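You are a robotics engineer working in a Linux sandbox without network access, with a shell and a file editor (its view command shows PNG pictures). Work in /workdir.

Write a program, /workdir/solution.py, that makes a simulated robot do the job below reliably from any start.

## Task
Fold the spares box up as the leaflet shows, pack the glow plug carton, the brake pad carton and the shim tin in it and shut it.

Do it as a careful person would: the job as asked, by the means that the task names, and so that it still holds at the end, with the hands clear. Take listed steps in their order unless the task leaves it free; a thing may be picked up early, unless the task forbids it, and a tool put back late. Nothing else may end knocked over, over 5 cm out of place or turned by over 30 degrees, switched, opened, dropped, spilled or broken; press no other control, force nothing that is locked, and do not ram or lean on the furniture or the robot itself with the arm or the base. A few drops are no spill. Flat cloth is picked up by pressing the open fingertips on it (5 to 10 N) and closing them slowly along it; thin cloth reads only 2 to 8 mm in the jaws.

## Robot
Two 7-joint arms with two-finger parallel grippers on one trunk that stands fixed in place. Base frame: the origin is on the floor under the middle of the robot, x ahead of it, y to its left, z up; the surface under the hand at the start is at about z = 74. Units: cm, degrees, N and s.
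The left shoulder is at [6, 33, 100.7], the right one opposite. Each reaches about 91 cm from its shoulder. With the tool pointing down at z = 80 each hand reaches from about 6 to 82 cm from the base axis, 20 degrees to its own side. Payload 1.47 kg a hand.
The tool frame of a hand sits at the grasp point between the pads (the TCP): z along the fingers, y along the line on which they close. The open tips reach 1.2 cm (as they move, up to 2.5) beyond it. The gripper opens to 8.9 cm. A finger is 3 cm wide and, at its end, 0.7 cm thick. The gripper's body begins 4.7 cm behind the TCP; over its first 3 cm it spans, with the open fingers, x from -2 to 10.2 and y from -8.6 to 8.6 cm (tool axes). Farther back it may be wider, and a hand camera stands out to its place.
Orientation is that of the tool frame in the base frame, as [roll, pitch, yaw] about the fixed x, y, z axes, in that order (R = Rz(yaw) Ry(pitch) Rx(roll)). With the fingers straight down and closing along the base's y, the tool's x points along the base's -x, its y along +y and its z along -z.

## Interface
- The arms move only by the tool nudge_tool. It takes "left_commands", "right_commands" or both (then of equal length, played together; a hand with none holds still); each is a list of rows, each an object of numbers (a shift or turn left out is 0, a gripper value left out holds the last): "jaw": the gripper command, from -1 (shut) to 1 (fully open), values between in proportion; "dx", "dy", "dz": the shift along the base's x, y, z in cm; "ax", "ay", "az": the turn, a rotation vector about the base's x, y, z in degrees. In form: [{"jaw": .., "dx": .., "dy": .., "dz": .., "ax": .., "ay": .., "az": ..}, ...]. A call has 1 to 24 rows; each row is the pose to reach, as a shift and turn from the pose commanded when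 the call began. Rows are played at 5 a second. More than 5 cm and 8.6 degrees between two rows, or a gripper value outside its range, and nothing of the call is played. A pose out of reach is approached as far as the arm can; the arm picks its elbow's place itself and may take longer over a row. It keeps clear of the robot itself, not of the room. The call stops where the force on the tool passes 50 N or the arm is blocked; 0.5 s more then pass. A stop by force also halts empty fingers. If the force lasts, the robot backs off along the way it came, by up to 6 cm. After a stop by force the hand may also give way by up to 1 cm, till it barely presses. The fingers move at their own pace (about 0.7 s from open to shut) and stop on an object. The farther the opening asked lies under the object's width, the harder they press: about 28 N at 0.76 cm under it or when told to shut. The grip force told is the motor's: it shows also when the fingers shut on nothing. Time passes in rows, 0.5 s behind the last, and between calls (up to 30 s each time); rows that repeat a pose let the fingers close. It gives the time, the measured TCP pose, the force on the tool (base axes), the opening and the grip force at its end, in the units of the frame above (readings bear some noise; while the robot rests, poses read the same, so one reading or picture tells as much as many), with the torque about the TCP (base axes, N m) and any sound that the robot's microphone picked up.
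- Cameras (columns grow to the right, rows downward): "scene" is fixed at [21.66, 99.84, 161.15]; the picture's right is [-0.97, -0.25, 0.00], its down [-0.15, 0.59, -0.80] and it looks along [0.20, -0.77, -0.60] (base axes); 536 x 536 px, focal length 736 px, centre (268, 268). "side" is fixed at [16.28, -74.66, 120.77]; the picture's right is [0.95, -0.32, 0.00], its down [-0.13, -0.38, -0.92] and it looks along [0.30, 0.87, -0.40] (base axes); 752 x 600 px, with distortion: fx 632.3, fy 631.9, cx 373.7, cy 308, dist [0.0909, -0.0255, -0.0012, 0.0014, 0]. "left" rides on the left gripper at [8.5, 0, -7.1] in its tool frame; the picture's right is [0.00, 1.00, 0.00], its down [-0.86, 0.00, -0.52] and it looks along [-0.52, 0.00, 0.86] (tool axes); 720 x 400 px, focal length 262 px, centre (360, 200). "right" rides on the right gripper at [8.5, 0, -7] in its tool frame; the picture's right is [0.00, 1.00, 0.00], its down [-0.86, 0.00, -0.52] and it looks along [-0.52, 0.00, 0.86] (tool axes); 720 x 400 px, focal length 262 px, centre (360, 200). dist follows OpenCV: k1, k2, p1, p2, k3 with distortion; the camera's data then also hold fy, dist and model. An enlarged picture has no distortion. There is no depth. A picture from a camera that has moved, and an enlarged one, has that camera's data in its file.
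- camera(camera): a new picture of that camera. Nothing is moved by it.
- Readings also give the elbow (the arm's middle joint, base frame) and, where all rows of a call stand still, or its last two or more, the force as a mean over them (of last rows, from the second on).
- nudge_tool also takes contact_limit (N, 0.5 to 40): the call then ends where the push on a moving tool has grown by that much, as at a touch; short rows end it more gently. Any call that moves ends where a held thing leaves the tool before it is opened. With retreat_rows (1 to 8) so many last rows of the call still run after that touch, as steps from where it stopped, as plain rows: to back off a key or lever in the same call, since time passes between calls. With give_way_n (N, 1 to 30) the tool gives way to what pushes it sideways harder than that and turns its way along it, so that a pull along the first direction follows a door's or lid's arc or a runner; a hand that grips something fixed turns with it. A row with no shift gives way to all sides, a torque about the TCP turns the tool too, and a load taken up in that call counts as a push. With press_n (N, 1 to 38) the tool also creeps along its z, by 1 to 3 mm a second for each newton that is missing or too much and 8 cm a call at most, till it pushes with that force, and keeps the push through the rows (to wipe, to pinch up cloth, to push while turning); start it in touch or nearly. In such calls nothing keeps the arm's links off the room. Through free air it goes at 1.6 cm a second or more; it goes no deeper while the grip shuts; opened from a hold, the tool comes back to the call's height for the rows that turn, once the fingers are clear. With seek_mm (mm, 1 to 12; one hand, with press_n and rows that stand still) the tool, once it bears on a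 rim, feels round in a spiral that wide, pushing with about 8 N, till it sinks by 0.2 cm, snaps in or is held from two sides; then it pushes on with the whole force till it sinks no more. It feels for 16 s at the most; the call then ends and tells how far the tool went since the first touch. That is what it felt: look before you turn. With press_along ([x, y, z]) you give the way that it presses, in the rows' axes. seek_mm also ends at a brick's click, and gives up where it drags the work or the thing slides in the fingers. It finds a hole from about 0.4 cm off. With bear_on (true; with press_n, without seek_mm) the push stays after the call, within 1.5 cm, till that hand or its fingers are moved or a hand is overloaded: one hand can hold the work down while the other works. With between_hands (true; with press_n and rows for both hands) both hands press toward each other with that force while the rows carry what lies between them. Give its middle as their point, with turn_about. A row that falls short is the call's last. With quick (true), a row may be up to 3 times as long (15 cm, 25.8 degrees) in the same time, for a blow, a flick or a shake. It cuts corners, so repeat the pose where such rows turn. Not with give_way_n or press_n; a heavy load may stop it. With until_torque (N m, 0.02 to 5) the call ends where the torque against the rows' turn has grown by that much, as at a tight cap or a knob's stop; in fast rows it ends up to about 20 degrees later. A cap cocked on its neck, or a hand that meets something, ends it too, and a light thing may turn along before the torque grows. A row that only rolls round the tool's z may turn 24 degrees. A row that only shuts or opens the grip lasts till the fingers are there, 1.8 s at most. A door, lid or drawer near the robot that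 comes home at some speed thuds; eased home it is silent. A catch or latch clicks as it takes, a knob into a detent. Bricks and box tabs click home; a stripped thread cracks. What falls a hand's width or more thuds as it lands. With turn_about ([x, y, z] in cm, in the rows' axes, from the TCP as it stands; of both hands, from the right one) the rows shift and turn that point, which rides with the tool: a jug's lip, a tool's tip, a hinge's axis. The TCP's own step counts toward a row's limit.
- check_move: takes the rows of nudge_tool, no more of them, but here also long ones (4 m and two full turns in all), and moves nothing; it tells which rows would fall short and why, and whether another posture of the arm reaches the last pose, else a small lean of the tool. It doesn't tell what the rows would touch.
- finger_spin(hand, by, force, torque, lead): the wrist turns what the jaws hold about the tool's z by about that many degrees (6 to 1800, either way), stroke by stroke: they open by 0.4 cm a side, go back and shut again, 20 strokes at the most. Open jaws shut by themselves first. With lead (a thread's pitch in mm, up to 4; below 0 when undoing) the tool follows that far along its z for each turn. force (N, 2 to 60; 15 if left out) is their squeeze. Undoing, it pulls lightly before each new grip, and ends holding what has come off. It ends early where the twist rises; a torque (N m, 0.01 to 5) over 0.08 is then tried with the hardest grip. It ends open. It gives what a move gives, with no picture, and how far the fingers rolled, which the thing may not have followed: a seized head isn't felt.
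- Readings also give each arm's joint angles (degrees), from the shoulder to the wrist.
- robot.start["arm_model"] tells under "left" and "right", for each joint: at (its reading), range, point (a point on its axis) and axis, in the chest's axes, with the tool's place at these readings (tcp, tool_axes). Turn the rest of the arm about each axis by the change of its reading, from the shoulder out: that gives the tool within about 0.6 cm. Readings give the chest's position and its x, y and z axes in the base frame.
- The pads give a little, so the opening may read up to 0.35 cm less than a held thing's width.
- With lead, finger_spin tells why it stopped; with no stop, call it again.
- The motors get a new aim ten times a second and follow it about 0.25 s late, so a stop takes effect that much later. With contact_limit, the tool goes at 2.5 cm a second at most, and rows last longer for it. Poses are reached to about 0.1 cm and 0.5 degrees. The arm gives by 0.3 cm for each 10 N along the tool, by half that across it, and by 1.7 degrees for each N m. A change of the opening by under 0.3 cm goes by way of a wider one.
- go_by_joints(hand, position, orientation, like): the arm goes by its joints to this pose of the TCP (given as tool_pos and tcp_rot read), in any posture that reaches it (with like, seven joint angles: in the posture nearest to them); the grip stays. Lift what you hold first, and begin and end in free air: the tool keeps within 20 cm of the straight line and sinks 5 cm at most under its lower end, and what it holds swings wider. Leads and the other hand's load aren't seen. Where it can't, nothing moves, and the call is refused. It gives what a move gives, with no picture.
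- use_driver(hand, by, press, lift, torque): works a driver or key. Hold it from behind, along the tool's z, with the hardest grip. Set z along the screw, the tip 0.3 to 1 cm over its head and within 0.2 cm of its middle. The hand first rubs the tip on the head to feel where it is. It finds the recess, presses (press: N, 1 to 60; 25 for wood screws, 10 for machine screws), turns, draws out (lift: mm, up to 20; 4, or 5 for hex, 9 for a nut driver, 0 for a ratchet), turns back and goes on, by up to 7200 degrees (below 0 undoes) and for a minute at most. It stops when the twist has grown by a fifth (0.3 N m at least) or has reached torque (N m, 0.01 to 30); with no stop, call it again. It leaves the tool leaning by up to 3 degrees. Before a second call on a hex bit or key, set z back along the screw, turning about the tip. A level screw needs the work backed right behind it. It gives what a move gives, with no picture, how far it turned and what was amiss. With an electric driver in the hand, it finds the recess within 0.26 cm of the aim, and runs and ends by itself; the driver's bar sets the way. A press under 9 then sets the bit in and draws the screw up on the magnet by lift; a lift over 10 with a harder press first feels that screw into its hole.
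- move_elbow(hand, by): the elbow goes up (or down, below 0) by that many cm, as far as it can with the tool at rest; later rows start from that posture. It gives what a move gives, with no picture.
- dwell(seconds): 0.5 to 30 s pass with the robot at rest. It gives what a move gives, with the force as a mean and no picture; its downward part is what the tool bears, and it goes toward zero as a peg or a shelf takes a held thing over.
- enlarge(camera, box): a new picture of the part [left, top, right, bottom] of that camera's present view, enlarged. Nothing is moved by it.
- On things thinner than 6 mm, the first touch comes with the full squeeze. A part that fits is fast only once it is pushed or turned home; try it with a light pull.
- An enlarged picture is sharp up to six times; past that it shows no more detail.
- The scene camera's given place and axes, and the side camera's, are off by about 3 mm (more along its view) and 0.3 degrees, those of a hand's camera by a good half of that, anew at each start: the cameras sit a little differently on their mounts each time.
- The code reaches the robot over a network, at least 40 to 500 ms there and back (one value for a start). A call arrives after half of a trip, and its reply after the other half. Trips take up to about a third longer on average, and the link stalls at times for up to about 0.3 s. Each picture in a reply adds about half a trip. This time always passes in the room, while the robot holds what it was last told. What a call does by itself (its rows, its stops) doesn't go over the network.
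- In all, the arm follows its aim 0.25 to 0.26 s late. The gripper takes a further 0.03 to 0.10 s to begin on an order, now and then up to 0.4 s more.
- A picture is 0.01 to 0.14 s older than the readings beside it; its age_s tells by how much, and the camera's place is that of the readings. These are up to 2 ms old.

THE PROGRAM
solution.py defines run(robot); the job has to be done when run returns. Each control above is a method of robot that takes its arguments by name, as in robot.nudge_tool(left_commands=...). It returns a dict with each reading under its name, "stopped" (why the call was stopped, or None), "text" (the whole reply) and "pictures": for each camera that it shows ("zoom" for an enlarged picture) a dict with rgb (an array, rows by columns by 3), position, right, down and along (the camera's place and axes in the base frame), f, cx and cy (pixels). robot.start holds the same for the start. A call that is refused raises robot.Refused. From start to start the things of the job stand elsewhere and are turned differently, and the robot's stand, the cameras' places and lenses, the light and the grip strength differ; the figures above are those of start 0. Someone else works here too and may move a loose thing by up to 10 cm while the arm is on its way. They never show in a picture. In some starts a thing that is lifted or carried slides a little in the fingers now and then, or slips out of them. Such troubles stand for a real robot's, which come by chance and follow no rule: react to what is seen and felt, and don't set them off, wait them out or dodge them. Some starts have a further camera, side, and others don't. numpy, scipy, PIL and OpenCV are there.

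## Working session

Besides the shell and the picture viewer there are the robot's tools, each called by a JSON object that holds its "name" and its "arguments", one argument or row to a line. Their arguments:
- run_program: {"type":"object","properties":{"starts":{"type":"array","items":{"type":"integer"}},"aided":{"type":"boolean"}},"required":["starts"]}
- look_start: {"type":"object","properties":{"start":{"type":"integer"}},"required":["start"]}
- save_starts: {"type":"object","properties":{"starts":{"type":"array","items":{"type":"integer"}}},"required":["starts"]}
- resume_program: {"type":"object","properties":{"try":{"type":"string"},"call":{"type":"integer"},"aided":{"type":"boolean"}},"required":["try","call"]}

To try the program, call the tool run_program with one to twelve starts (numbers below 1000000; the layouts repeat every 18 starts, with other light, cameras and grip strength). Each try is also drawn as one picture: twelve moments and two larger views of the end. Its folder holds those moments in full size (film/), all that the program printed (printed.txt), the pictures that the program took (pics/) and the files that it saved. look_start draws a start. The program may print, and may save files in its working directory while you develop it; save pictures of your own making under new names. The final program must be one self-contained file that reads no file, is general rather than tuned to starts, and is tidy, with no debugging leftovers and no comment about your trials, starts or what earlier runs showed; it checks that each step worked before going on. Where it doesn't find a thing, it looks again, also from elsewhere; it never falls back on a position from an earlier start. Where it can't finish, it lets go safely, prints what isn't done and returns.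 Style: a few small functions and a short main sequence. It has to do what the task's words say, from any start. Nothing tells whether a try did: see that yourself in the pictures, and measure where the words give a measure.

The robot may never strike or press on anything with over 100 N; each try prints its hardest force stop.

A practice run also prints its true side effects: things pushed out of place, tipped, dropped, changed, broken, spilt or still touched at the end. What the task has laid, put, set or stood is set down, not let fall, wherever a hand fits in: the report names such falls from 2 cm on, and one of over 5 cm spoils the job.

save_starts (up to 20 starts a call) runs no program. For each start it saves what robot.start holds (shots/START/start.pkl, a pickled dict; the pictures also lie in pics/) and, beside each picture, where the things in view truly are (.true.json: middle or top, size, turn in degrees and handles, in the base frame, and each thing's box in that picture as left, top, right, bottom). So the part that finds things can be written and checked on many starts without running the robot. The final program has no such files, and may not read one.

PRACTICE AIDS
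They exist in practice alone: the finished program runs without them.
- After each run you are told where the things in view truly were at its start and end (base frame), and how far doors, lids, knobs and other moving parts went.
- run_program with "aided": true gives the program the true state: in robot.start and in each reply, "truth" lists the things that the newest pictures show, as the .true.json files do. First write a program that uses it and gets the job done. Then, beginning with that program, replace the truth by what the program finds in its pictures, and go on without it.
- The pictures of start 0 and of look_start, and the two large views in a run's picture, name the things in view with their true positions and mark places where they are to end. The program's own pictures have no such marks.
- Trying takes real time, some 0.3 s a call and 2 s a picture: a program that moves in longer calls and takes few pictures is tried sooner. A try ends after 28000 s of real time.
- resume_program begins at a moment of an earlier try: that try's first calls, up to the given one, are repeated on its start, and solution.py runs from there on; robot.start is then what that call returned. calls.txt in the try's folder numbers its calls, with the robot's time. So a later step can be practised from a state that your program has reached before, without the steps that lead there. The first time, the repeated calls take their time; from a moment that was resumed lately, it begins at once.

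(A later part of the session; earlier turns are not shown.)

```bash
cd /workdir; ls; wc -l src/*.py; cat src/1_model.py src/3_arms.py
```

```text
__pycache__
brief.sh
build.sh
dev.py
exp.py
lg.sh
lib_018.py
lib_dev.py
mkexp.py
montage.py
ortho.py
pics
runs
shots
solution.py
src
start0
tmp
  123 src/1_model.py
  166 src/2_vision.py
  203 src/3_arms.py
  108 src/4_box.py
  292 src/5_tray.py
  202 src/6_lid.py
  216 src/7_pack.py
   43 src/8_main.py
 1353 total
"""Fold the spares box, pack the two cartons and the tin in it and shut it.

Lengths are in cm, angles in degrees, forces in N. The box frame has its origin
under the middle of the base, u toward the lid, v to the left and w up.
"""
import contextlib
import copy
import itertools
import re

import cv2
import numpy as np
from scipy.optimize import least_squares
from scipy.spatial.distance import cdist
from scipy.spatial.transform import Rotation

HANDS = ("left", "right")
SIDE = {"left": 1, "right": -1}
OTHER = {"left": "right", "right": "left"}
UP = np.array([0.0, 0.0, 1.0])
TABLE = 74.0


class Failed(Exception):
    """A step that could not be done."""


def sin(a):
    return np.sin(np.radians(a))


def cos(a):
    return np.cos(np.radians(a))


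def unit(v):
    return v / np.maximum(np.linalg.norm(v, axis=-1, keepdims=True), 1e-9)


def spin(vector):
    """The matrix of a rotation vector."""
    return cv2.Rodrigues(np.radians(np.array(vector, float)))[0]


def nearest(angle, to, period=360):
    return to + (angle - to + period / 2) % period - period / 2


# ---------------------------------------------------------------- the box

def mirrored(half):
    return half + [(u, -v) for u, v in reversed(half)]


def blank_panels():
    """For each panel: its parent, the way out across its crease, and its outline in the flat blank."""
    panels = {
        "base": (None, (1, 0), mirrored([(-7.15, 7.65), (7.15, 7.65)])),
        "front": ("base", (-1, 0), mirrored([(-7.15, 7.8), (-11.45, 7.8)])),
        "top": ("front", (-1, 0), mirrored([(-11.45, 7.4), (-12.15, 7.4)])),
        "inner": ("top", (-1, 0), mirrored([(-12.15, 7.4), (-16.27, 7.1), (-16.27, 5.9), (-16.57, 5.9),
                                            (-16.57, 2.5), (-16.27, 2.5)])),
        "back": ("base", (1, 0), mirrored([(7.15, 7.75), (11.45, 7.75)])),
        "lid": ("back", (1, 0), mirrored([(11.45, 7.2), (24.8, 7.2)])),
        "flap": ("lid", (1, 0), mirrored([(24.8, 6.8), (28.35, 5.6)])),
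    }
    for h, s in SIDE.items():
        for name, parent, out, outline in (
                ("side", "base", (0, s), [(-6.8, 7.65), (6.8, 7.65), (6.8, 12.0), (-6.8, 12.0)]),
                ("front ear", h + " side", (-1, 0),
                 [(-6.8, 7.95), (-6.8, 11.8), (-10.45, 11.8), (-12.4, 10.8), (-12.4, 7.95)]),
                ("back ear", h + " side", (1, 0), [(6.8, 7.95), (6.8, 11.8), (9.9, 11.8), (11.9, 10.8), (11.9, 7.95)]),
                ("wing", "lid", (0, s),
                 [(12.05, 7.2), (12.75, 8.7), (14.3, 9.9), (16.2, 10.75), (22.85, 10.75), (24.25, 7.2)])):
            panels[f"{h} {name}"] = (parent, out, [(u, s * v) for u, v in outline])
    return {name: (parent, np.array([*out, 0.0]), np.array([(u, v, 0.15) for u, v in outline]))
            for name, (parent, out, outline) in panels.items()}


def outline_samples():
    """Points along all panel edges: the panel's number, the point, and the way out of the panel there."""
    rows = []
    for k, (_, _, outline) in enumerate(PANELS.values()):
        ahead = np.roll(outline, -1, axis=0)
        winding = np.sign(np.cross(outline, ahead)[:, 2].sum())
        for a, b in zip(outline, ahead):
            n = int(np.linalg.norm(b - a) / 0.55)
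            rows += [(k, a + (b - a) * (i + 0.5) / n, winding * np.cross(unit(b - a), UP)) for i in range(n)]
    return [np.array(column) for column in zip(*rows)]


PANELS = blank_panels()
EDGE_PANEL, EDGE_POINT, EDGE_OUT = outline_samples()
LID_PANELS = ("back", "lid", "flap", "left wing", "right wing")


def panel_frames(state):
    """Rotation and shift that take each panel from the flat blank to the room."""
    frames = {}
    for name, (parent, out, outline) in PANELS.items():
        if parent is None:
            frames[name] = spin(UP * state["turn"]), np.array([state["x"], state["y"], state["z"]])
        else:
            (R, t), fold = frames[parent], spin(np.array([out[1], -out[0], 0]) * state[name])
            frames[name] = R @ fold, t + R @ (outline[0] - fold @ outline[0])
    return [np.array(column) for column in zip(*frames.values())]


def card_points(state):
    """Points in the room all over the box."""
    R, t = (part[EDGE_PANEL[::3]] for part in panel_frames(state))
    middle = np.array([outline.mean(0) for _, _, outline in PANELS.values()])[EDGE_PANEL[::3]]
    return np.concatenate([np.einsum("nij,nj->ni", R, middle + k * (EDGE_POINT[::3] - middle)) + t for k in (1, 0.65, 0.3)])


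def edge_points(frames, eye, which):
    """These edge samples in the room, on the face of the card that the eye sees, and their ways out."""
    R, t = (part[EDGE_PANEL[which]] for part in frames)
    point = np.einsum("nij,nj->ni", R, EDGE_POINT[which]) + t
    normal = R[:, :, 2]
    face = np.sign(((eye - point) * normal).sum(1, keepdims=True))
    return point + 0.15 * face * normal, np.einsum("nij,nj->ni", R, EDGE_OUT[which])


# ---------------------------------------------------------------- the arms
# A pose is [x, y, z of the TCP, yaw, lean about x, lean about y, jaw opening].

DOWN = np.diag([-1.0, 1.0, -1.0])
OPEN = 8.9


def tip_length(gap):
    """How far the fingertips reach beyond the TCP at this opening."""
    return np.interp(gap, [0, 2.2, 4.44, 6.7, 8.9], [2.44, 2.48, 2.36, 1.95, 1.24])


def orientation(pose):
    return spin([pose[4], pose[5], 0]) @ spin(UP * pose[3]) @ DOWN


def make_pose(tcp, R, yaw_near, gap):
    axis = np.cross(UP, -R[:, 2])
    lean = unit(axis) * np.degrees(np.arctan2(np.linalg.norm(axis), -R[2, 2]))
    turn = spin(-lean) @ R @ DOWN
    return np.array([*tcp, nearest(np.degrees(np.arctan2(turn[1, 0], turn[0, 0])), yaw_near), *lean[:2], gap])


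def shifted(pose, by=(0, 0, 0), gap=None):
    return np.array([*(pose[:3] + by), *pose[3:6], pose[6] if gap is None else gap])


def stretch(h, pose):
    """How far the wrist is from the shoulder; the arm ends at about 72."""
    return np.linalg.norm(pose[:3] - 24.7 * orientation(pose)[:, 2] - [6, 33 * SIDE[h], 100.7])


def in_reach(h, pose):
    """The pose, drawn toward the shoulder as far as the arm needs."""
    return shifted(pose, unit(np.array([6 - pose[0], 33 * SIDE[h] - pose[1], 0])) * 1.1 * max(stretch(h, pose) - 68, 0))


def balls(pose):
    """Balls (x, y, z, radius) that fill the hand in this pose."""
    half, tip = pose[6] / 2, tip_length(pose[6])
    paired = [(x, half + 0.6, tip - up, 0.7) for x in (-0.9, 0.9) for up in (0.7, 2.2, 3.7)]
    paired += [(0, 3.6 + 0.75 * half, -4, 1.7), (0, 2.7, -6.8, 2.6), (0, 2.2, -11, 3)]
    single = [(-4.2, 0, -10, 2.3), (8.6, 0, -8, 2.2), (5.5, 0, -11.5, 1), (0, 0, -18, 4.3), (0, 0, -25, 5)]
    hand = np.r_[paired, np.multiply(paired, (1, -1, 1, 1)), single]
    return np.c_[pose[:3] + hand[:, :3] @ orientation(pose).T, hand[:, 3]]


def room_between(a, b):
    """The least distance between two sets of balls."""
    return (cdist(a[:, :3], b[:, :3]) - a[:, 3:] - b[:, 3]).min()


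class Arms:
    """Plays poses on the two arms and keeps what they last were told and what they read."""

    def __init__(self, robot):
        self.robot, self.reading, self.clicks = robot, robot.start, 0
        self.pose, self.unsure = {}, set()
        for h in HANDS:
            wrist = robot.start["arm_model"][h]
            middle = make_pose(*self.measured(h), 0, 0)[3] - wrist["at"][6] * np.sign(wrist["axis"][6][2])
            yaw = nearest(middle, 150 * SIDE[h]) + wrist["at"][6] * np.sign(wrist["axis"][6][2])
            self.pose[h] = make_pose(*self.measured(h), yaw, min(self.width(h), OPEN))

    def call(self, name, **arguments):
        self.reading = getattr(self.robot, name)(**arguments)
        self.clicks += sum(line.count("click") for line in self.reading["text"].splitlines() if "heard" in line)

    def measured(self, h):
        turn = Rotation.from_euler("xyz", self.reading[h + "_tcp_rot"], degrees=True)
        return np.array(self.reading[h + "_tool_pos"], float), turn.as_matrix()

    def force(self, h):
        return np.array(self.reading.get(h + "_mean force", self.reading[h + "_wrist_force"]), float)

    def width(self, h):
        return max(self.reading[h + "_gripper_width"], 0)

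    def tip_height(self, h):
        tcp, R = self.measured(h)
        return tcp[2] + R[2, 2] * tip_length(self.width(h)) - TABLE

    def sync(self, h):
        self.pose[h] = make_pose(*self.measured(h), self.pose[h][3], self.pose[h][6])

    def spheres(self, h):
        """Balls that cover this hand and its forearm with room to spare."""
        tcp, R = self.measured(h)
        forearm = np.linspace(tcp - 25 * R[:, 2], self.reading[h + "_elbow"], 6)
        return np.r_[balls(make_pose(tcp, R, 0, self.width(h))) + (0, 0, 0, 1), np.c_[forearm, np.full(6, 7.5)]]

    def rows(self, ways, step):
        """Poses from the present ones through the ways, close enough together to be played."""
        rows = [np.array([self.pose[h] for h in ways])]
        for goal in np.array(list(ways.values())).swapaxes(0, 1):
            d = goal - rows[-1]
            need = np.maximum(np.linalg.norm(d[:, :3], axis=1) / step, (abs(d[:, 3]) + np.hypot(d[:, 4], d[:, 5])) / 8)
            rows += list(np.linspace(rows[-1], goal, max(1, int(np.ceil(need.max() - 1e-6))) + 1)[1:])
        return rows[1:]

    def commands(self, h, poses):
        start, rows = self.pose[h], []
        for before, pose in zip([start, *poses], poses):
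            turn = Rotation.from_matrix(orientation(pose) @ orientation(start).T).as_rotvec(degrees=True)
            rows.append(dict(zip(("dx", "dy", "dz", "ax", "ay", "az"), map(float, [*(pose[:3] - start[:3]), *turn]))))
            if abs(pose[6] - before[6]) > 1e-6:
                rows[-1]["jaw"] = float(np.clip(2 * pose[6] / OPEN - 1, -1, 1))
        return rows

    def play(self, ways, step=4.0, carrying=False, **options):
        """Take each hand through its poses. True if a touch or the loss of a carried thing ended that early."""
        rows = self.rows(ways, step)
        while rows:
            part = np.array(rows[:21])
            self.call("nudge_tool", **{h + "_commands": self.commands(h, part[:, k]) for k, h in enumerate(ways)}, **options)
            stopped = self.reading["stopped"] or ""
            row = re.search(r"row (\d+)", stopped)
            done = min(int(row.group(1)), len(part)) if row else len(part)
            short = "short by" in self.reading["text"]
            for h, pose in zip(ways, part[done - 1]):
                self.pose[h] = pose.copy()
                if stopped or short or "press_n" in options:
                    self.sync(h)
                    self.unsure.add(h)
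            miss = max(np.linalg.norm(self.pose[h][:3] - pose[:3]) for h, pose in zip(ways, part[-1]))
            if "left the tool" in stopped and not carrying:
                rows = self.rows(dict(zip(ways, np.array(rows[done - 1:]).swapaxes(0, 1))), max(step, 1))
            elif stopped and ("contact_limit" in options or "left the tool" in stopped):
                return True
            elif stopped or short and miss > 1.5:
                raise Failed(stopped or "a place is out of reach")
            else:
                rows = self.rows(dict(zip(ways, np.array(rows[21:]).swapaxes(0, 1))), step * 1.1) if rows[21:] else []
        for h in self.unsure & set(ways):
            if not options and np.linalg.norm(self.force(h)) < 2.5:
                self.sync(h)
                self.unsure.remove(h)
        return False

    def move(self, h, *poses, **options):
        return self.play({h: poses}, **options)

    def nudge(self, h, by, **options):
        return self.move(h, *[shifted(self.pose[h], by)] * 2, **options)

    def jaw(self, h, gap):
        self.move(h, shifted(self.pose[h], gap=gap))
        return self.width(h)

    def press(self, h, force, pose=None, rows=4, **options):
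        self.move(h, *[self.pose[h] if pose is None else pose] * rows, press_n=force, press_along=[0, 0, -1], **options)

    def lift_off(self, h, by=3.5):
        """Go straight up out of a touch. Only in free air does the reading show what the arm is told."""
        self.unsure.add(h)
        self.move(h, shifted(self.pose[h], UP * by))

    def travel(self, goals, over=10):
        """Take hands to their goals `over` cm above the table, each as far round by its own side as keeps them apart."""
        def route(aside):
            def via(h, pose, by):
                return shifted(pose, (0, SIDE[h] * by, max(0, TABLE + over - pose[2])))

            steps = sorted({0, aside})
            return {h: [*[via(h, self.pose[h], by) for by in steps], *[via(h, goal, by) for by in steps[::-1]], goal]
                    for h, goal in goals.items()}

        def room(aside):
            places = [{**self.pose, **dict(zip(goals, row))} for row in self.rows(route(aside), 2)]
            return min(1.5, *[room_between(*map(balls, poses.values())) for poses in places]) - 0.06 * aside

        self.unsure.update(goals)
        self.play(route(max((0, 4, 8, 12, 16), key=room)))

    def rest(self):
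        """Go by the joints to a place high over the table, in the posture that leaves the shoulder most play."""
        for h in sorted(HANDS, key=lambda h: SIDE[h] * self.pose[h][1]):
            with contextlib.suppress(Failed):
                if self.pose[h][2] < TABLE + 20:
                    self.lift_off(h, TABLE + 22 - self.pose[h][2])
            with contextlib.suppress(self.robot.Refused):
                self.call("go_by_joints", hand=h, position=[55, 25 * SIDE[h], TABLE + 28], orientation=[180, 0, -90 * SIDE[h]],
                          like=[-65, 35, 94, 102, -35, 82, -55])
                self.pose[h] = make_pose(*self.measured(h), 90 * SIDE[h], self.pose[h][6])

    def let_go(self):
        """Set down what is carried, loosen both grips and draw the fingers back out of the work."""
        for h in sorted(HANDS, key=lambda h: self.force(h)[2]):
            with contextlib.suppress(Failed):
                self.sync(h)
                if self.pose[h][6] < 0.1 < 2.5 < self.width(h):
                    self.nudge(h, UP * (TABLE + 2.3 - self.pose[h][2]), contact_limit=4, step=0.5)
                if self.width(h) > self.pose[h][6] + 0.15:
                    self.jaw(h, min(self.width(h) + 1.2, OPEN))
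                if self.force(h)[2] > 5:
                    self.lift_off(h, 2)
                self.unsure.add(h)
                self.nudge(h, -orientation(self.pose[h])[:, 2] * np.clip(TABLE + 20 - self.pose[h][2], 1, 8), step=1.5)

    def wait(self, seconds):
        self.call("dwell", seconds=seconds)
```

```bash
cd /workdir; cat src/4_box.py src/5_tray.py
```

```text
# ---------------------------------------------------------------- where the box is

class Box:
    """The box's place and fold angles as last seen, and hand poses given in its frame."""

    def __init__(self, arms):
        self.arms, self.views, self.spares = arms, [], {}
        self.holder, self.locked = None, False
        self.state = {**dict.fromkeys(PANELS, 0.0), "x": 45.0, "y": 5.0, "z": TABLE, "turn": 0.0}
        self.fix = {camera: np.zeros(6) for camera in (*HANDS, "scene")}
        self.grey = {camera: np.zeros(2, np.float32) for camera in self.fix}

    def way(self, uvw):
        return spin(UP * self.state["turn"]) @ uvw

    def point(self, uvw):
        return self.way(uvw) + [self.state[k] for k in "xyz"]

    def local(self, point):
        return (point - self.point((0, 0, 0))) @ spin(UP * self.state["turn"])

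    def at(self, tip, yaw, lean=(0, 0), gap=0.0, off=(0, 0, 0)):
        """The pose with the point `off` from the fingertips' middle at `tip`, the hand leaning toward (u, v)."""
        tilt = self.way((-lean[1], lean[0], 0))
        tcp = self.point(tip) + spin(tilt) @ (UP * tip_length(gap) - self.way(off))
        return np.array([*tcp, yaw + self.state["turn"], *tilt[:2], gap])

    def aimed(self, tip, rise, camera, gap, yaw_near):
        """The pose with the fingertips' middle at `tip`, the hand along `rise`, its camera toward `camera`."""
        z = -unit(self.way(rise))
        y = unit(np.cross(z, self.way(camera)))
        return make_pose(self.point(tip) - z * tip_length(gap), np.c_[np.cross(y, z), y, z], yaw_near + self.state["turn"], gap)

    def lookout(self, h, u, v, w, yaw=90):
        """The pose in which the hand's camera looks straight down from (u, v to the hand's side, w)."""
        toward = np.array([-cos(yaw), -SIDE[h] * sin(yaw), 0])
        return in_reach(h, self.at((u, SIDE[h] * v, w) - 3 * toward - 11.5 * UP, SIDE[h] * yaw, -31 * toward[:2], OPEN))

    def view(self, camera, picture=None):
        picture = picture or self.arms.robot.camera(camera=camera)["pictures"][camera]
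        spheres = [ball for h in HANDS if h != camera for ball in self.arms.spheres(h)]
        return View(picture, self.fix[camera], self.grey[camera], spheres)

    def look(self, cameras=HANDS, *folds):
        """Take pictures and follow the box in them. Each of `folds` is a list of fold angles to choose from.

        Gives how far the box has moved; if it is not near its last place, it is searched for.
        """
        self.views = views = [self.view(camera) for camera in cameras]
        free = {"x": 1.5, "y": 1.5, "turn": 4, **{name: 8 for choices in folds for name in choices[0]}}
        for reach in (0, 12.5, 25):
            state = search_place(views, self.state, reach, 36) if reach else self.state
            for choices in folds:
                state = search_folds(views, state, choices)
            state = fit(views, state, free)
            if agreement(views, state) > 0.55:
                moved = np.hypot(state["x"] - self.state["x"], state["y"] - self.state["y"])
                moved += abs(state["turn"] - self.state["turn"]) / 5
                self.state = state
                return moved
        raise Failed("the box is not where it was")

    def front_hand(self):
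        """The hand whose shoulder is farther from the box's front, which leaves it more room there."""
        return "right" if self.point((-20, 0, 0))[1] > 0 else "left"

    def survey(self, *folds):
        """Look down on the box with both hands, again from its new place if it has moved."""
        height, cameras = 38 if self.state["back"] > 15 else 32, HANDS
        for _ in range(4):
            self.arms.travel({h: self.lookout(h, 4, 7.5, height) for h in HANDS}, over=height - 14)
            try:
                if self.look(cameras, *folds) < 4:
                    return
            except Failed:
                height, cameras = 46, (*HANDS, "scene")
        raise Failed("the box was not found again")


def find_blank(arms, box):
    """Find the flat blank, and learn from it how the hand cameras sit on their mounts."""
    views = [box.view(camera, arms.robot.start["pictures"].get(camera)) for camera in box.fix]
    arms.rest()
    for _ in range(3):
        rough = search_place(views, {**box.state, "x": 45.0, "y": 5.0, "turn": 0.0}, 30, 75)
        for view in views:
            view.learn_grey(rough)
        box.state = fit(views, rough, {"x": 3, "y": 3, "turn": 5}, (2, 1.2, 0.6))
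        if agreement(views, box.state) < 0.6:
            box.state.update(x=45.0, y=0.0, turn=0.0)
        views = []
        for poses in ({h: box.lookout(h, 4, 7.5, 32) for h in HANDS},
                      {h: in_reach(h, box.at((8, SIDE[h] * 13, 15), SIDE[h] * 180, (-8, SIDE[h] * 10), OPEN)) for h in HANDS}):
            arms.travel(poses, over=18)
            views += [box.view(h) for h in HANDS]
        for view in views[::-1]:
            view.learn_grey(box.state)
        state = fit(views, box.state, {"x": 2, "y": 2, "turn": 4, "z": 0.05}, (1.5, 0.8, 0.4, 0.3), [box.fix[h] for h in HANDS])
        if min(agreement([view], state) for view in views) > 0.8:
            box.state, box.views = state, views
            track_spares(box)
            return
        for h in HANDS:
            box.fix[h][:] = 0
        views = views[2:] + [box.view("scene")]
    raise Failed("the blank was not found")


# ---------------------------------------------------------------- folding the tray

STANDS = 80
SIDE_FOLDS = {h: every({h + " side": range(0, 100, 10), h + " front ear": (0, 90), h + " back ear": (0, 90)}) for h in HANDS}
FRONT_FOLDS = [dict(zip(("front", "top", "inner", "left front ear", "right front ear"), angles)) for angles in
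               ((0, 0, 0), (0, 2, 25), (25, 5, 25, 90, 90), (50, 5, 25, 90, 90), (52, 48, 28, 90, 90), (52, 40, 64, 90, 90),
                (70, 60, 70, 90, 90), (90, 90, 90, 90, 90))]
FINGER = np.array([(1.55, 0), (1.55, -0.65), (0.8, -1.3), (-0.8, -1.3), (-1.55, -0.65), (-1.55, 0)])


def clear_spot(box, h, shift=0):
    """The place along a side wall at which the finger has most room beside the blank, and that room."""
    rooms = {u: min(room_at(box.point((u, SIDE[h] * 13.5, 0)) + shift, box.spares), 2.2) for u in (2, 0.5, 3.5, -1, -2.5)}
    return max(rooms.items(), key=lambda item: item[1])


def roomier_shift(box):
    """How to shift the blank over free table, so that its front is off the shoulders and its sides are clear of the spares."""
    card = card_points(box.state)
    beyond = np.array([box.point((30.5, v, 0)) for v in range(-10, 11, 4)])

    def in_the_way(shift):
        return max((pick(view.card, view.project(beyond + shift)[None]) > 0.5).sum() for view in box.views[:2])

    def cost(shift):
        near = min(np.hypot(*(box.point((-22, 0, 0)) + shift - (6, 33 * s, 0))[:2]) for s in SIDE.values())
        tight = sum(2.2 - clear_spot(box, h, shift)[1] for h in HANDS)
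        pushed = room_at(np.concatenate([card + k * shift for k in (0.3, 0.6, 1)]), box.spares) < min(room_at(card, box.spares), 1)
        blocked = in_the_way(shift) > in_the_way(0) or abs(box.state["y"] + shift[1]) > max(abs(box.state["y"]), 12)
        return max(21 - near, 0) + 3 * tight + 9 * (pushed or blocked) + 0.4 * np.linalg.norm(shift) + 1.0 * shift.any()

    return min((np.array([dx, dy, 0.0]) for dx in np.arange(0, 10, 1.5) for dy in np.arange(-12, 13, 1.5)), key=cost)


def make_room(arms, box):
    """Slide the blank along with a fingertip, if it lies too near a shoulder or a spare."""
    shift, h = roomier_shift(box), OTHER[box.front_hand()]
    if not shift.any():
        return
    arms.travel({h: box.at((4.5, 0, 2.5), SIDE[h] * 90), OTHER[h]: park(box, OTHER[h])}, over=14)
    arms.move(h, box.at((4.5, 0, 0), SIDE[h] * 90), contact_limit=4, step=0.4)
    arms.press(h, 8)
    arms.move(h, shifted(arms.pose[h], shift), step=0.8, press_n=8, press_along=[0, 0, -1])
    arms.lift_off(h)
    box.state.update(x=box.state["x"] + shift[0], y=box.state["y"] + shift[1])
    box.survey()
    track_spares(box)


def look_over_side(arms, box, h, *folds):
    arms.travel({h: box.lookout(h, 0, 6.5, 27)}, over=12)
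    box.look(HANDS, *folds)


def release(arms, box):
    if box.holder:
        arms.lift_off(box.holder)
    box.holder = None


def hold_down(arms, box, h, u=None):
    """Pin the base to the table with this hand, at `u` or else across from the clear spot on the other side; gives that."""
    s, worker = SIDE[h], OTHER[h]
    release(arms, box)

    def holder(w):
        return box.at((spot - 1 if u is None else u, s * 2.6, w), s * 90, (0, s * 33))

    for _ in range(3):
        spot = clear_spot(box, worker)[0]
        arms.travel({h: holder(7), worker: box.lookout(worker, 0, 6.5, 27)}, over=11)
        moved = box.look()
        track_spares(box)
        if moved < 0.8:
            break
    spot = clear_spot(box, worker)[0]
    arms.move(h, holder(2.3))
    arms.move(h, holder(0.3), contact_limit=4, step=0.4)
    arms.press(h, 19, bear_on=True)
    for _ in range(2):
        arms.press(h, 32, shifted(arms.pose[h], arms.force(h) * [0.04, 0.055, 0]), bear_on=True)
    if arms.force(h)[2] < 20 or box.look() > 1.2:
        raise Failed("the base is not held down")
    box.holder = h
    return spot


def lift_edge(arms, box, h, crease, out, length, yaw, angle, push, first):
    """Push on the cut edge of a flat panel and lift it by friction. True if the edge came along."""
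    out, way = np.array(out, float), box.way(out)

    def beside(w):
        return box.at(crease + out * (length + 0.55) + UP * w, yaw, off=-0.65 * out)

    arms.travel({h: beside(2.5)})
    arms.move(h, beside(0.7))
    on_table = arms.move(h, beside(-0.4), contact_limit=4, step=0.2)
    arms.unsure.discard(h)
    arms.nudge(h, UP * (-0.12 if on_table else 0.08 - arms.tip_height(h)))
    arms.move(h, shifted(arms.pose[h], -way * (0.55 + first / 30)), step=0.15)
    for _ in range(4):
        missing = first - arms.force(h) @ way
        if missing > 1.5:
            arms.nudge(h, -way * min(0.6, missing / 16), step=0.15)
    lag = arms.measured(h)[0] - arms.pose[h][:3]
    give = lag @ way
    start = shifted(arms.pose[h], way * give + UP * lag[2])

    def arc(a, load=1):
        sunk = load * give * np.interp(a, [0, 20], [1, push / first])
        return shifted(start, way * ((length - sunk) * cos(a) - length) + UP * (length - load * push * 0.028) * sin(a))

    arms.move(h, *[arc(a) for a in (0, 1, 2, 4, *np.linspace(6, angle, 15))])
    came = np.linalg.norm(arms.force(h)) > 0.35 * push
    free = shifted(arc(angle, 0), 0.3 * UP)
    arms.move(h, shifted(free, way * 0.6), shifted(free, way * (length * (1 - cos(angle)) + 1.2)), step=1)
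    return came


def overfold_side(arms, box, h, u, angle):
    """Go under a side wall's raised edge and fold it far over, so that it springs back to upright."""
    s = SIDE[h]

    def at(x, w, lean=15):
        return box.at((u, s * (7.65 + x), w), s * 180, (0, s * lean), off=(0, -0.65 * s, 0))

    def arc(a):
        return at(3.5 * cos(a) + 0.15 * sin(a), 0.15 + 3.5 * sin(a) - 0.15 * cos(a), np.interp(a, [20, 60], [10, 15]))

    arms.move(h, at(5.2, 3.5, 10), at(5.2, 0.4, 10), at(4, 0.4, 10), *[arc(a) for a in np.linspace(20, angle, 12)], arc(angle))
    for _ in range(2):
        if np.linalg.norm(arms.force(h)) < 25:
            arms.nudge(h, arc(angle)[:3] - arms.measured(h)[0])
    arms.wait(12)
    arms.move(h, *[at(3.5 * cos(a) + 0.4, 3.5 * sin(a) + 0.4) for a in np.arange(angle - 10, 80, -15)], at(2.2, 3.8), at(2.5, 7))


def raise_side(arms, box, h, u):
    s, side = SIDE[h], h + " side"
    for angle in (150, 153, 156, 158):
        if box.state[side] > 12 or lift_edge(arms, box, h, (u, s * 7.65, 0), (0, s, 0), 4.35, s * 180, 48, 17, 17):
            arms.travel({h: box.at((u, s * 13.5, 3.5), s * 180)}, over=0 if box.state[side] <= 12 else 10)
            overfold_side(arms, box, h, u, angle)
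            box.state.update({h + " front ear": -10, h + " back ear": -10})
        look_over_side(arms, box, h, every({side: range(0, 100, 10)}))
        if box.state[side] > STANDS + 2:
            return
    raise Failed(f"the {side} does not stand")


def pinch_ear(arms, box, h, end, angle):
    """Sweep an ear round with one pad and pinch it against its side wall, so that it springs back to square."""
    s = SIDE[h]
    finger = FINGER * [1, s]

    def at(a, gap=None, w=1.4, clear=0):
        along, behind = np.array([end * cos(a), -s * sin(a)]), np.array([end * sin(a), s * cos(a)])
        weight = np.exp(-4 * finger @ behind)
        touch = weight @ finger / weight.sum()
        pad = (6.8 * end, 7.65 * s) + along * (3.6 - touch @ along) + behind * (0.15 + clear - (finger @ behind).min())
        gap = 7.85 - s * pad[1] if gap is None else gap
        return box.at((pad[0], pad[1] + s * gap / 2, w), s * 180, gap=gap)

    arms.travel({h: at(-10, 0, 7, 1.2)}, over=9)
    sweep = [at(a, np.interp(a, [15, 75], [0, 5.5]), np.interp(a, [80, 115], [1, 1.4])) for a in np.linspace(-5, 115, 13)]
    arms.move(h, at(-10, 0, 1, 1.2), *sweep)
    arms.move(h, at(120, 4.6), at(125, 3.9), *[at(a) for a in np.linspace(130, angle, 4)])
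    arms.wait(1)
    arms.move(h, at(130, 4), at(110, 5.5), at(95, 5.5), at(80, 5.5), at(75, 5.5, 7))


def fold_ears(arms, box, h):
    ears = {h + " back ear": 1, h + " front ear": -1}
    for angle in (163, 166, 168, None):
        out = [ear for ear in ears if box.state[ear] < 65]
        if not out:
            return
        if not angle or box.state[h + " side"] < STANDS:
            break
        for ear in out:
            pinch_ear(arms, box, h, ears[ear], angle)
        look_over_side(arms, box, h, *[every({ear: (-10, 10, 30, 50, 90)}) for ear in ears], every({h + " side": range(60, 100, 10)}))
    raise Failed(f"the {h} ears do not stay in")


def stand_front(arms, box, h):
    """Go under the raised inner wall with the finger's narrow side and push the front wall upright."""
    def at(u, w, lean):
        return box.at((u, 0, w), SIDE[h] * 180, (-lean, 0), off=(1.55, 0, 0))

    arms.travel({h: at(-17.3, 4.5, 6)}, over=7)
    arms.move(h, at(-17.3, 0.45, 6))
    arms.move(h, at(-15, 0.45, 6), at(-13.3, 0.55, 8), at(-12.4, 0.6, 8), at(-11.6, 1.2, 10), at(-10.7, 1.9, 12),
              at(-9.3, 2.7, 12), at(-8, 3.2, 10), at(-6.9, 3.4, 8), step=0.4)
    arms.wait(5)
    arms.move(h, at(-9, 3.6, 10), at(-13, 5, 15))


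def roll_front(arms, box, h):
    """Roll the inner wall over the ears and down into the tray."""
    def at(u, w):
        return box.at((u, 0, w), SIDE[h] * 90, (-15, 0), off=(0.65, 0, 0))

    arms.travel({h: at(-14, 5)}, over=0 if box.state["front"] < 25 else 12)
    arms.move(h, at(-10.5, 5.2), at(-7.5, 6.1), at(-6, 6.4), at(-4.6, 6.1), at(-3.3, 5), at(-3.1, 3.8), at(-3.3, 2.7), step=0.4)
    arms.wait(5)
    arms.move(h, at(-3.5, 5), at(-5, 7), at(-8, 8.5))


def pinch_front(arms, box, h):
    """Gather the front and inner walls between the jaws and close them. True if they have come together.

    The inner pad goes past the inner wall's cut edge and pushes low down, where the tabs cannot wedge on the base.
    """
    def at(u, w, lean, gap):
        return box.at((u, SIDE[h] * 4, w), SIDE[h] * 90, (-lean, 0), gap, (-gap / 2, 0, 0))

    arms.travel({h: at(-11.5, 2.6, 22, 6)}, over=10)
    arms.move(h, at(-9.5, 2.9, 22, 6), at(-8.3, 3.5, 24, 6), at(-7.1, 3.9, 26, 6), at(-7.1, 3.9, 27, 4), at(-7.15, 3.4, 14, 3.6),
              at(-7.2, 2.5, 0, 3.4), step=0.4)
    arms.move(h, *[at(-7.2, 0.75, 0, gap) for gap in (3.4, 3.4, 3, 2.6, 2.2, 1.8, 1.4)], *[at(-7, 0.75, 0, 0.5)] * 4, step=0.4)
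    return 0.8 < arms.width(h) < 1.2


def press_front(arms, box, h):
    """Press on the walls' top with the other hand, and work the jaws till the tabs find their slots and click home."""
    s, presser = SIDE[h], OTHER[h]

    def on_top(w):
        return box.at((-6.75, -s * 4.6, w), -s * 90, (0, -s * 42))

    arms.move(h, box.at((-6.8, s * 4, 1.3), s * 90, (0, s * 20), 1.05), step=0.5)
    arms.jaw(h, 0.7)
    release(arms, box)
    arms.travel({presser: on_top(8)}, over=9)
    arms.move(presser, on_top(5), contact_limit=4, step=0.3)
    for force in (30, 15, 35):
        arms.press(presser, force, rows=10, bear_on=True)
        for gap in (0.2, 0.8, 0.4, 0.95):
            if not arms.clicks:
                arms.jaw(h, gap)
        if arms.clicks:
            arms.jaw(h, 1.5)
            arms.press(presser, 30, rows=8)
            break
    arms.lift_off(presser)
    arms.travel({presser: box.lookout(presser, 4, 14, 32)}, over=12)


def lock_front(arms, box, h):
    """Do what the front wall still needs, till it is seen to stand and its tabs have been heard to click home."""
    for _ in range(9):
        if not box.holder:
            hold_down(arms, box, OTHER[h], 3.4)
        if box.state["front"] < 25 and box.state["inner"] < 10:
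            lift_edge(arms, box, h, (-11.8, 0, 0), (-1, 0, 0), 4.47, SIDE[h] * 90, 70, 19, 10)
        else:
            if box.state["front"] < 25:
                stand_front(arms, box, h)
            roll_front(arms, box, h)
            if pinch_front(arms, box, h):
                press_front(arms, box, h)
            arms.jaw(h, 3.2 if arms.clicks else 7.5)
            arms.lift_off(h, 8)
        arms.travel({h: box.lookout(h, -8, 6.5, 27)}, over=12)
        box.look(HANDS, FRONT_FOLDS)
        if box.state["front"] > 82 and arms.clicks:
            box.state.update({name: 90 for name in PANELS if name not in LID_PANELS})
            box.locked = True
            return
    raise Failed("the front wall is not locked")


def fold_tray(arms, box):
    """Side walls up, ears in, front wall up, over and locked. One hand always pins the base."""
    if box.locked:
        return
    make_room(arms, box)
    front = box.front_hand()
    for h in (front, OTHER[front]):
        if box.state[h + " side"] < STANDS:
            raise_side(arms, box, h, hold_down(arms, box, OTHER[h]))
    if min(box.state[f"{OTHER[front]} {end} ear"] for end in ("front", "back")) < 65:
        if box.holder != front:
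            hold_down(arms, box, front, 1)
        fold_ears(arms, box, OTHER[front])
    hold_down(arms, box, OTHER[front], 3.4)
    fold_ears(arms, box, front)
    lock_front(arms, box, front)
    release(arms, box)
```

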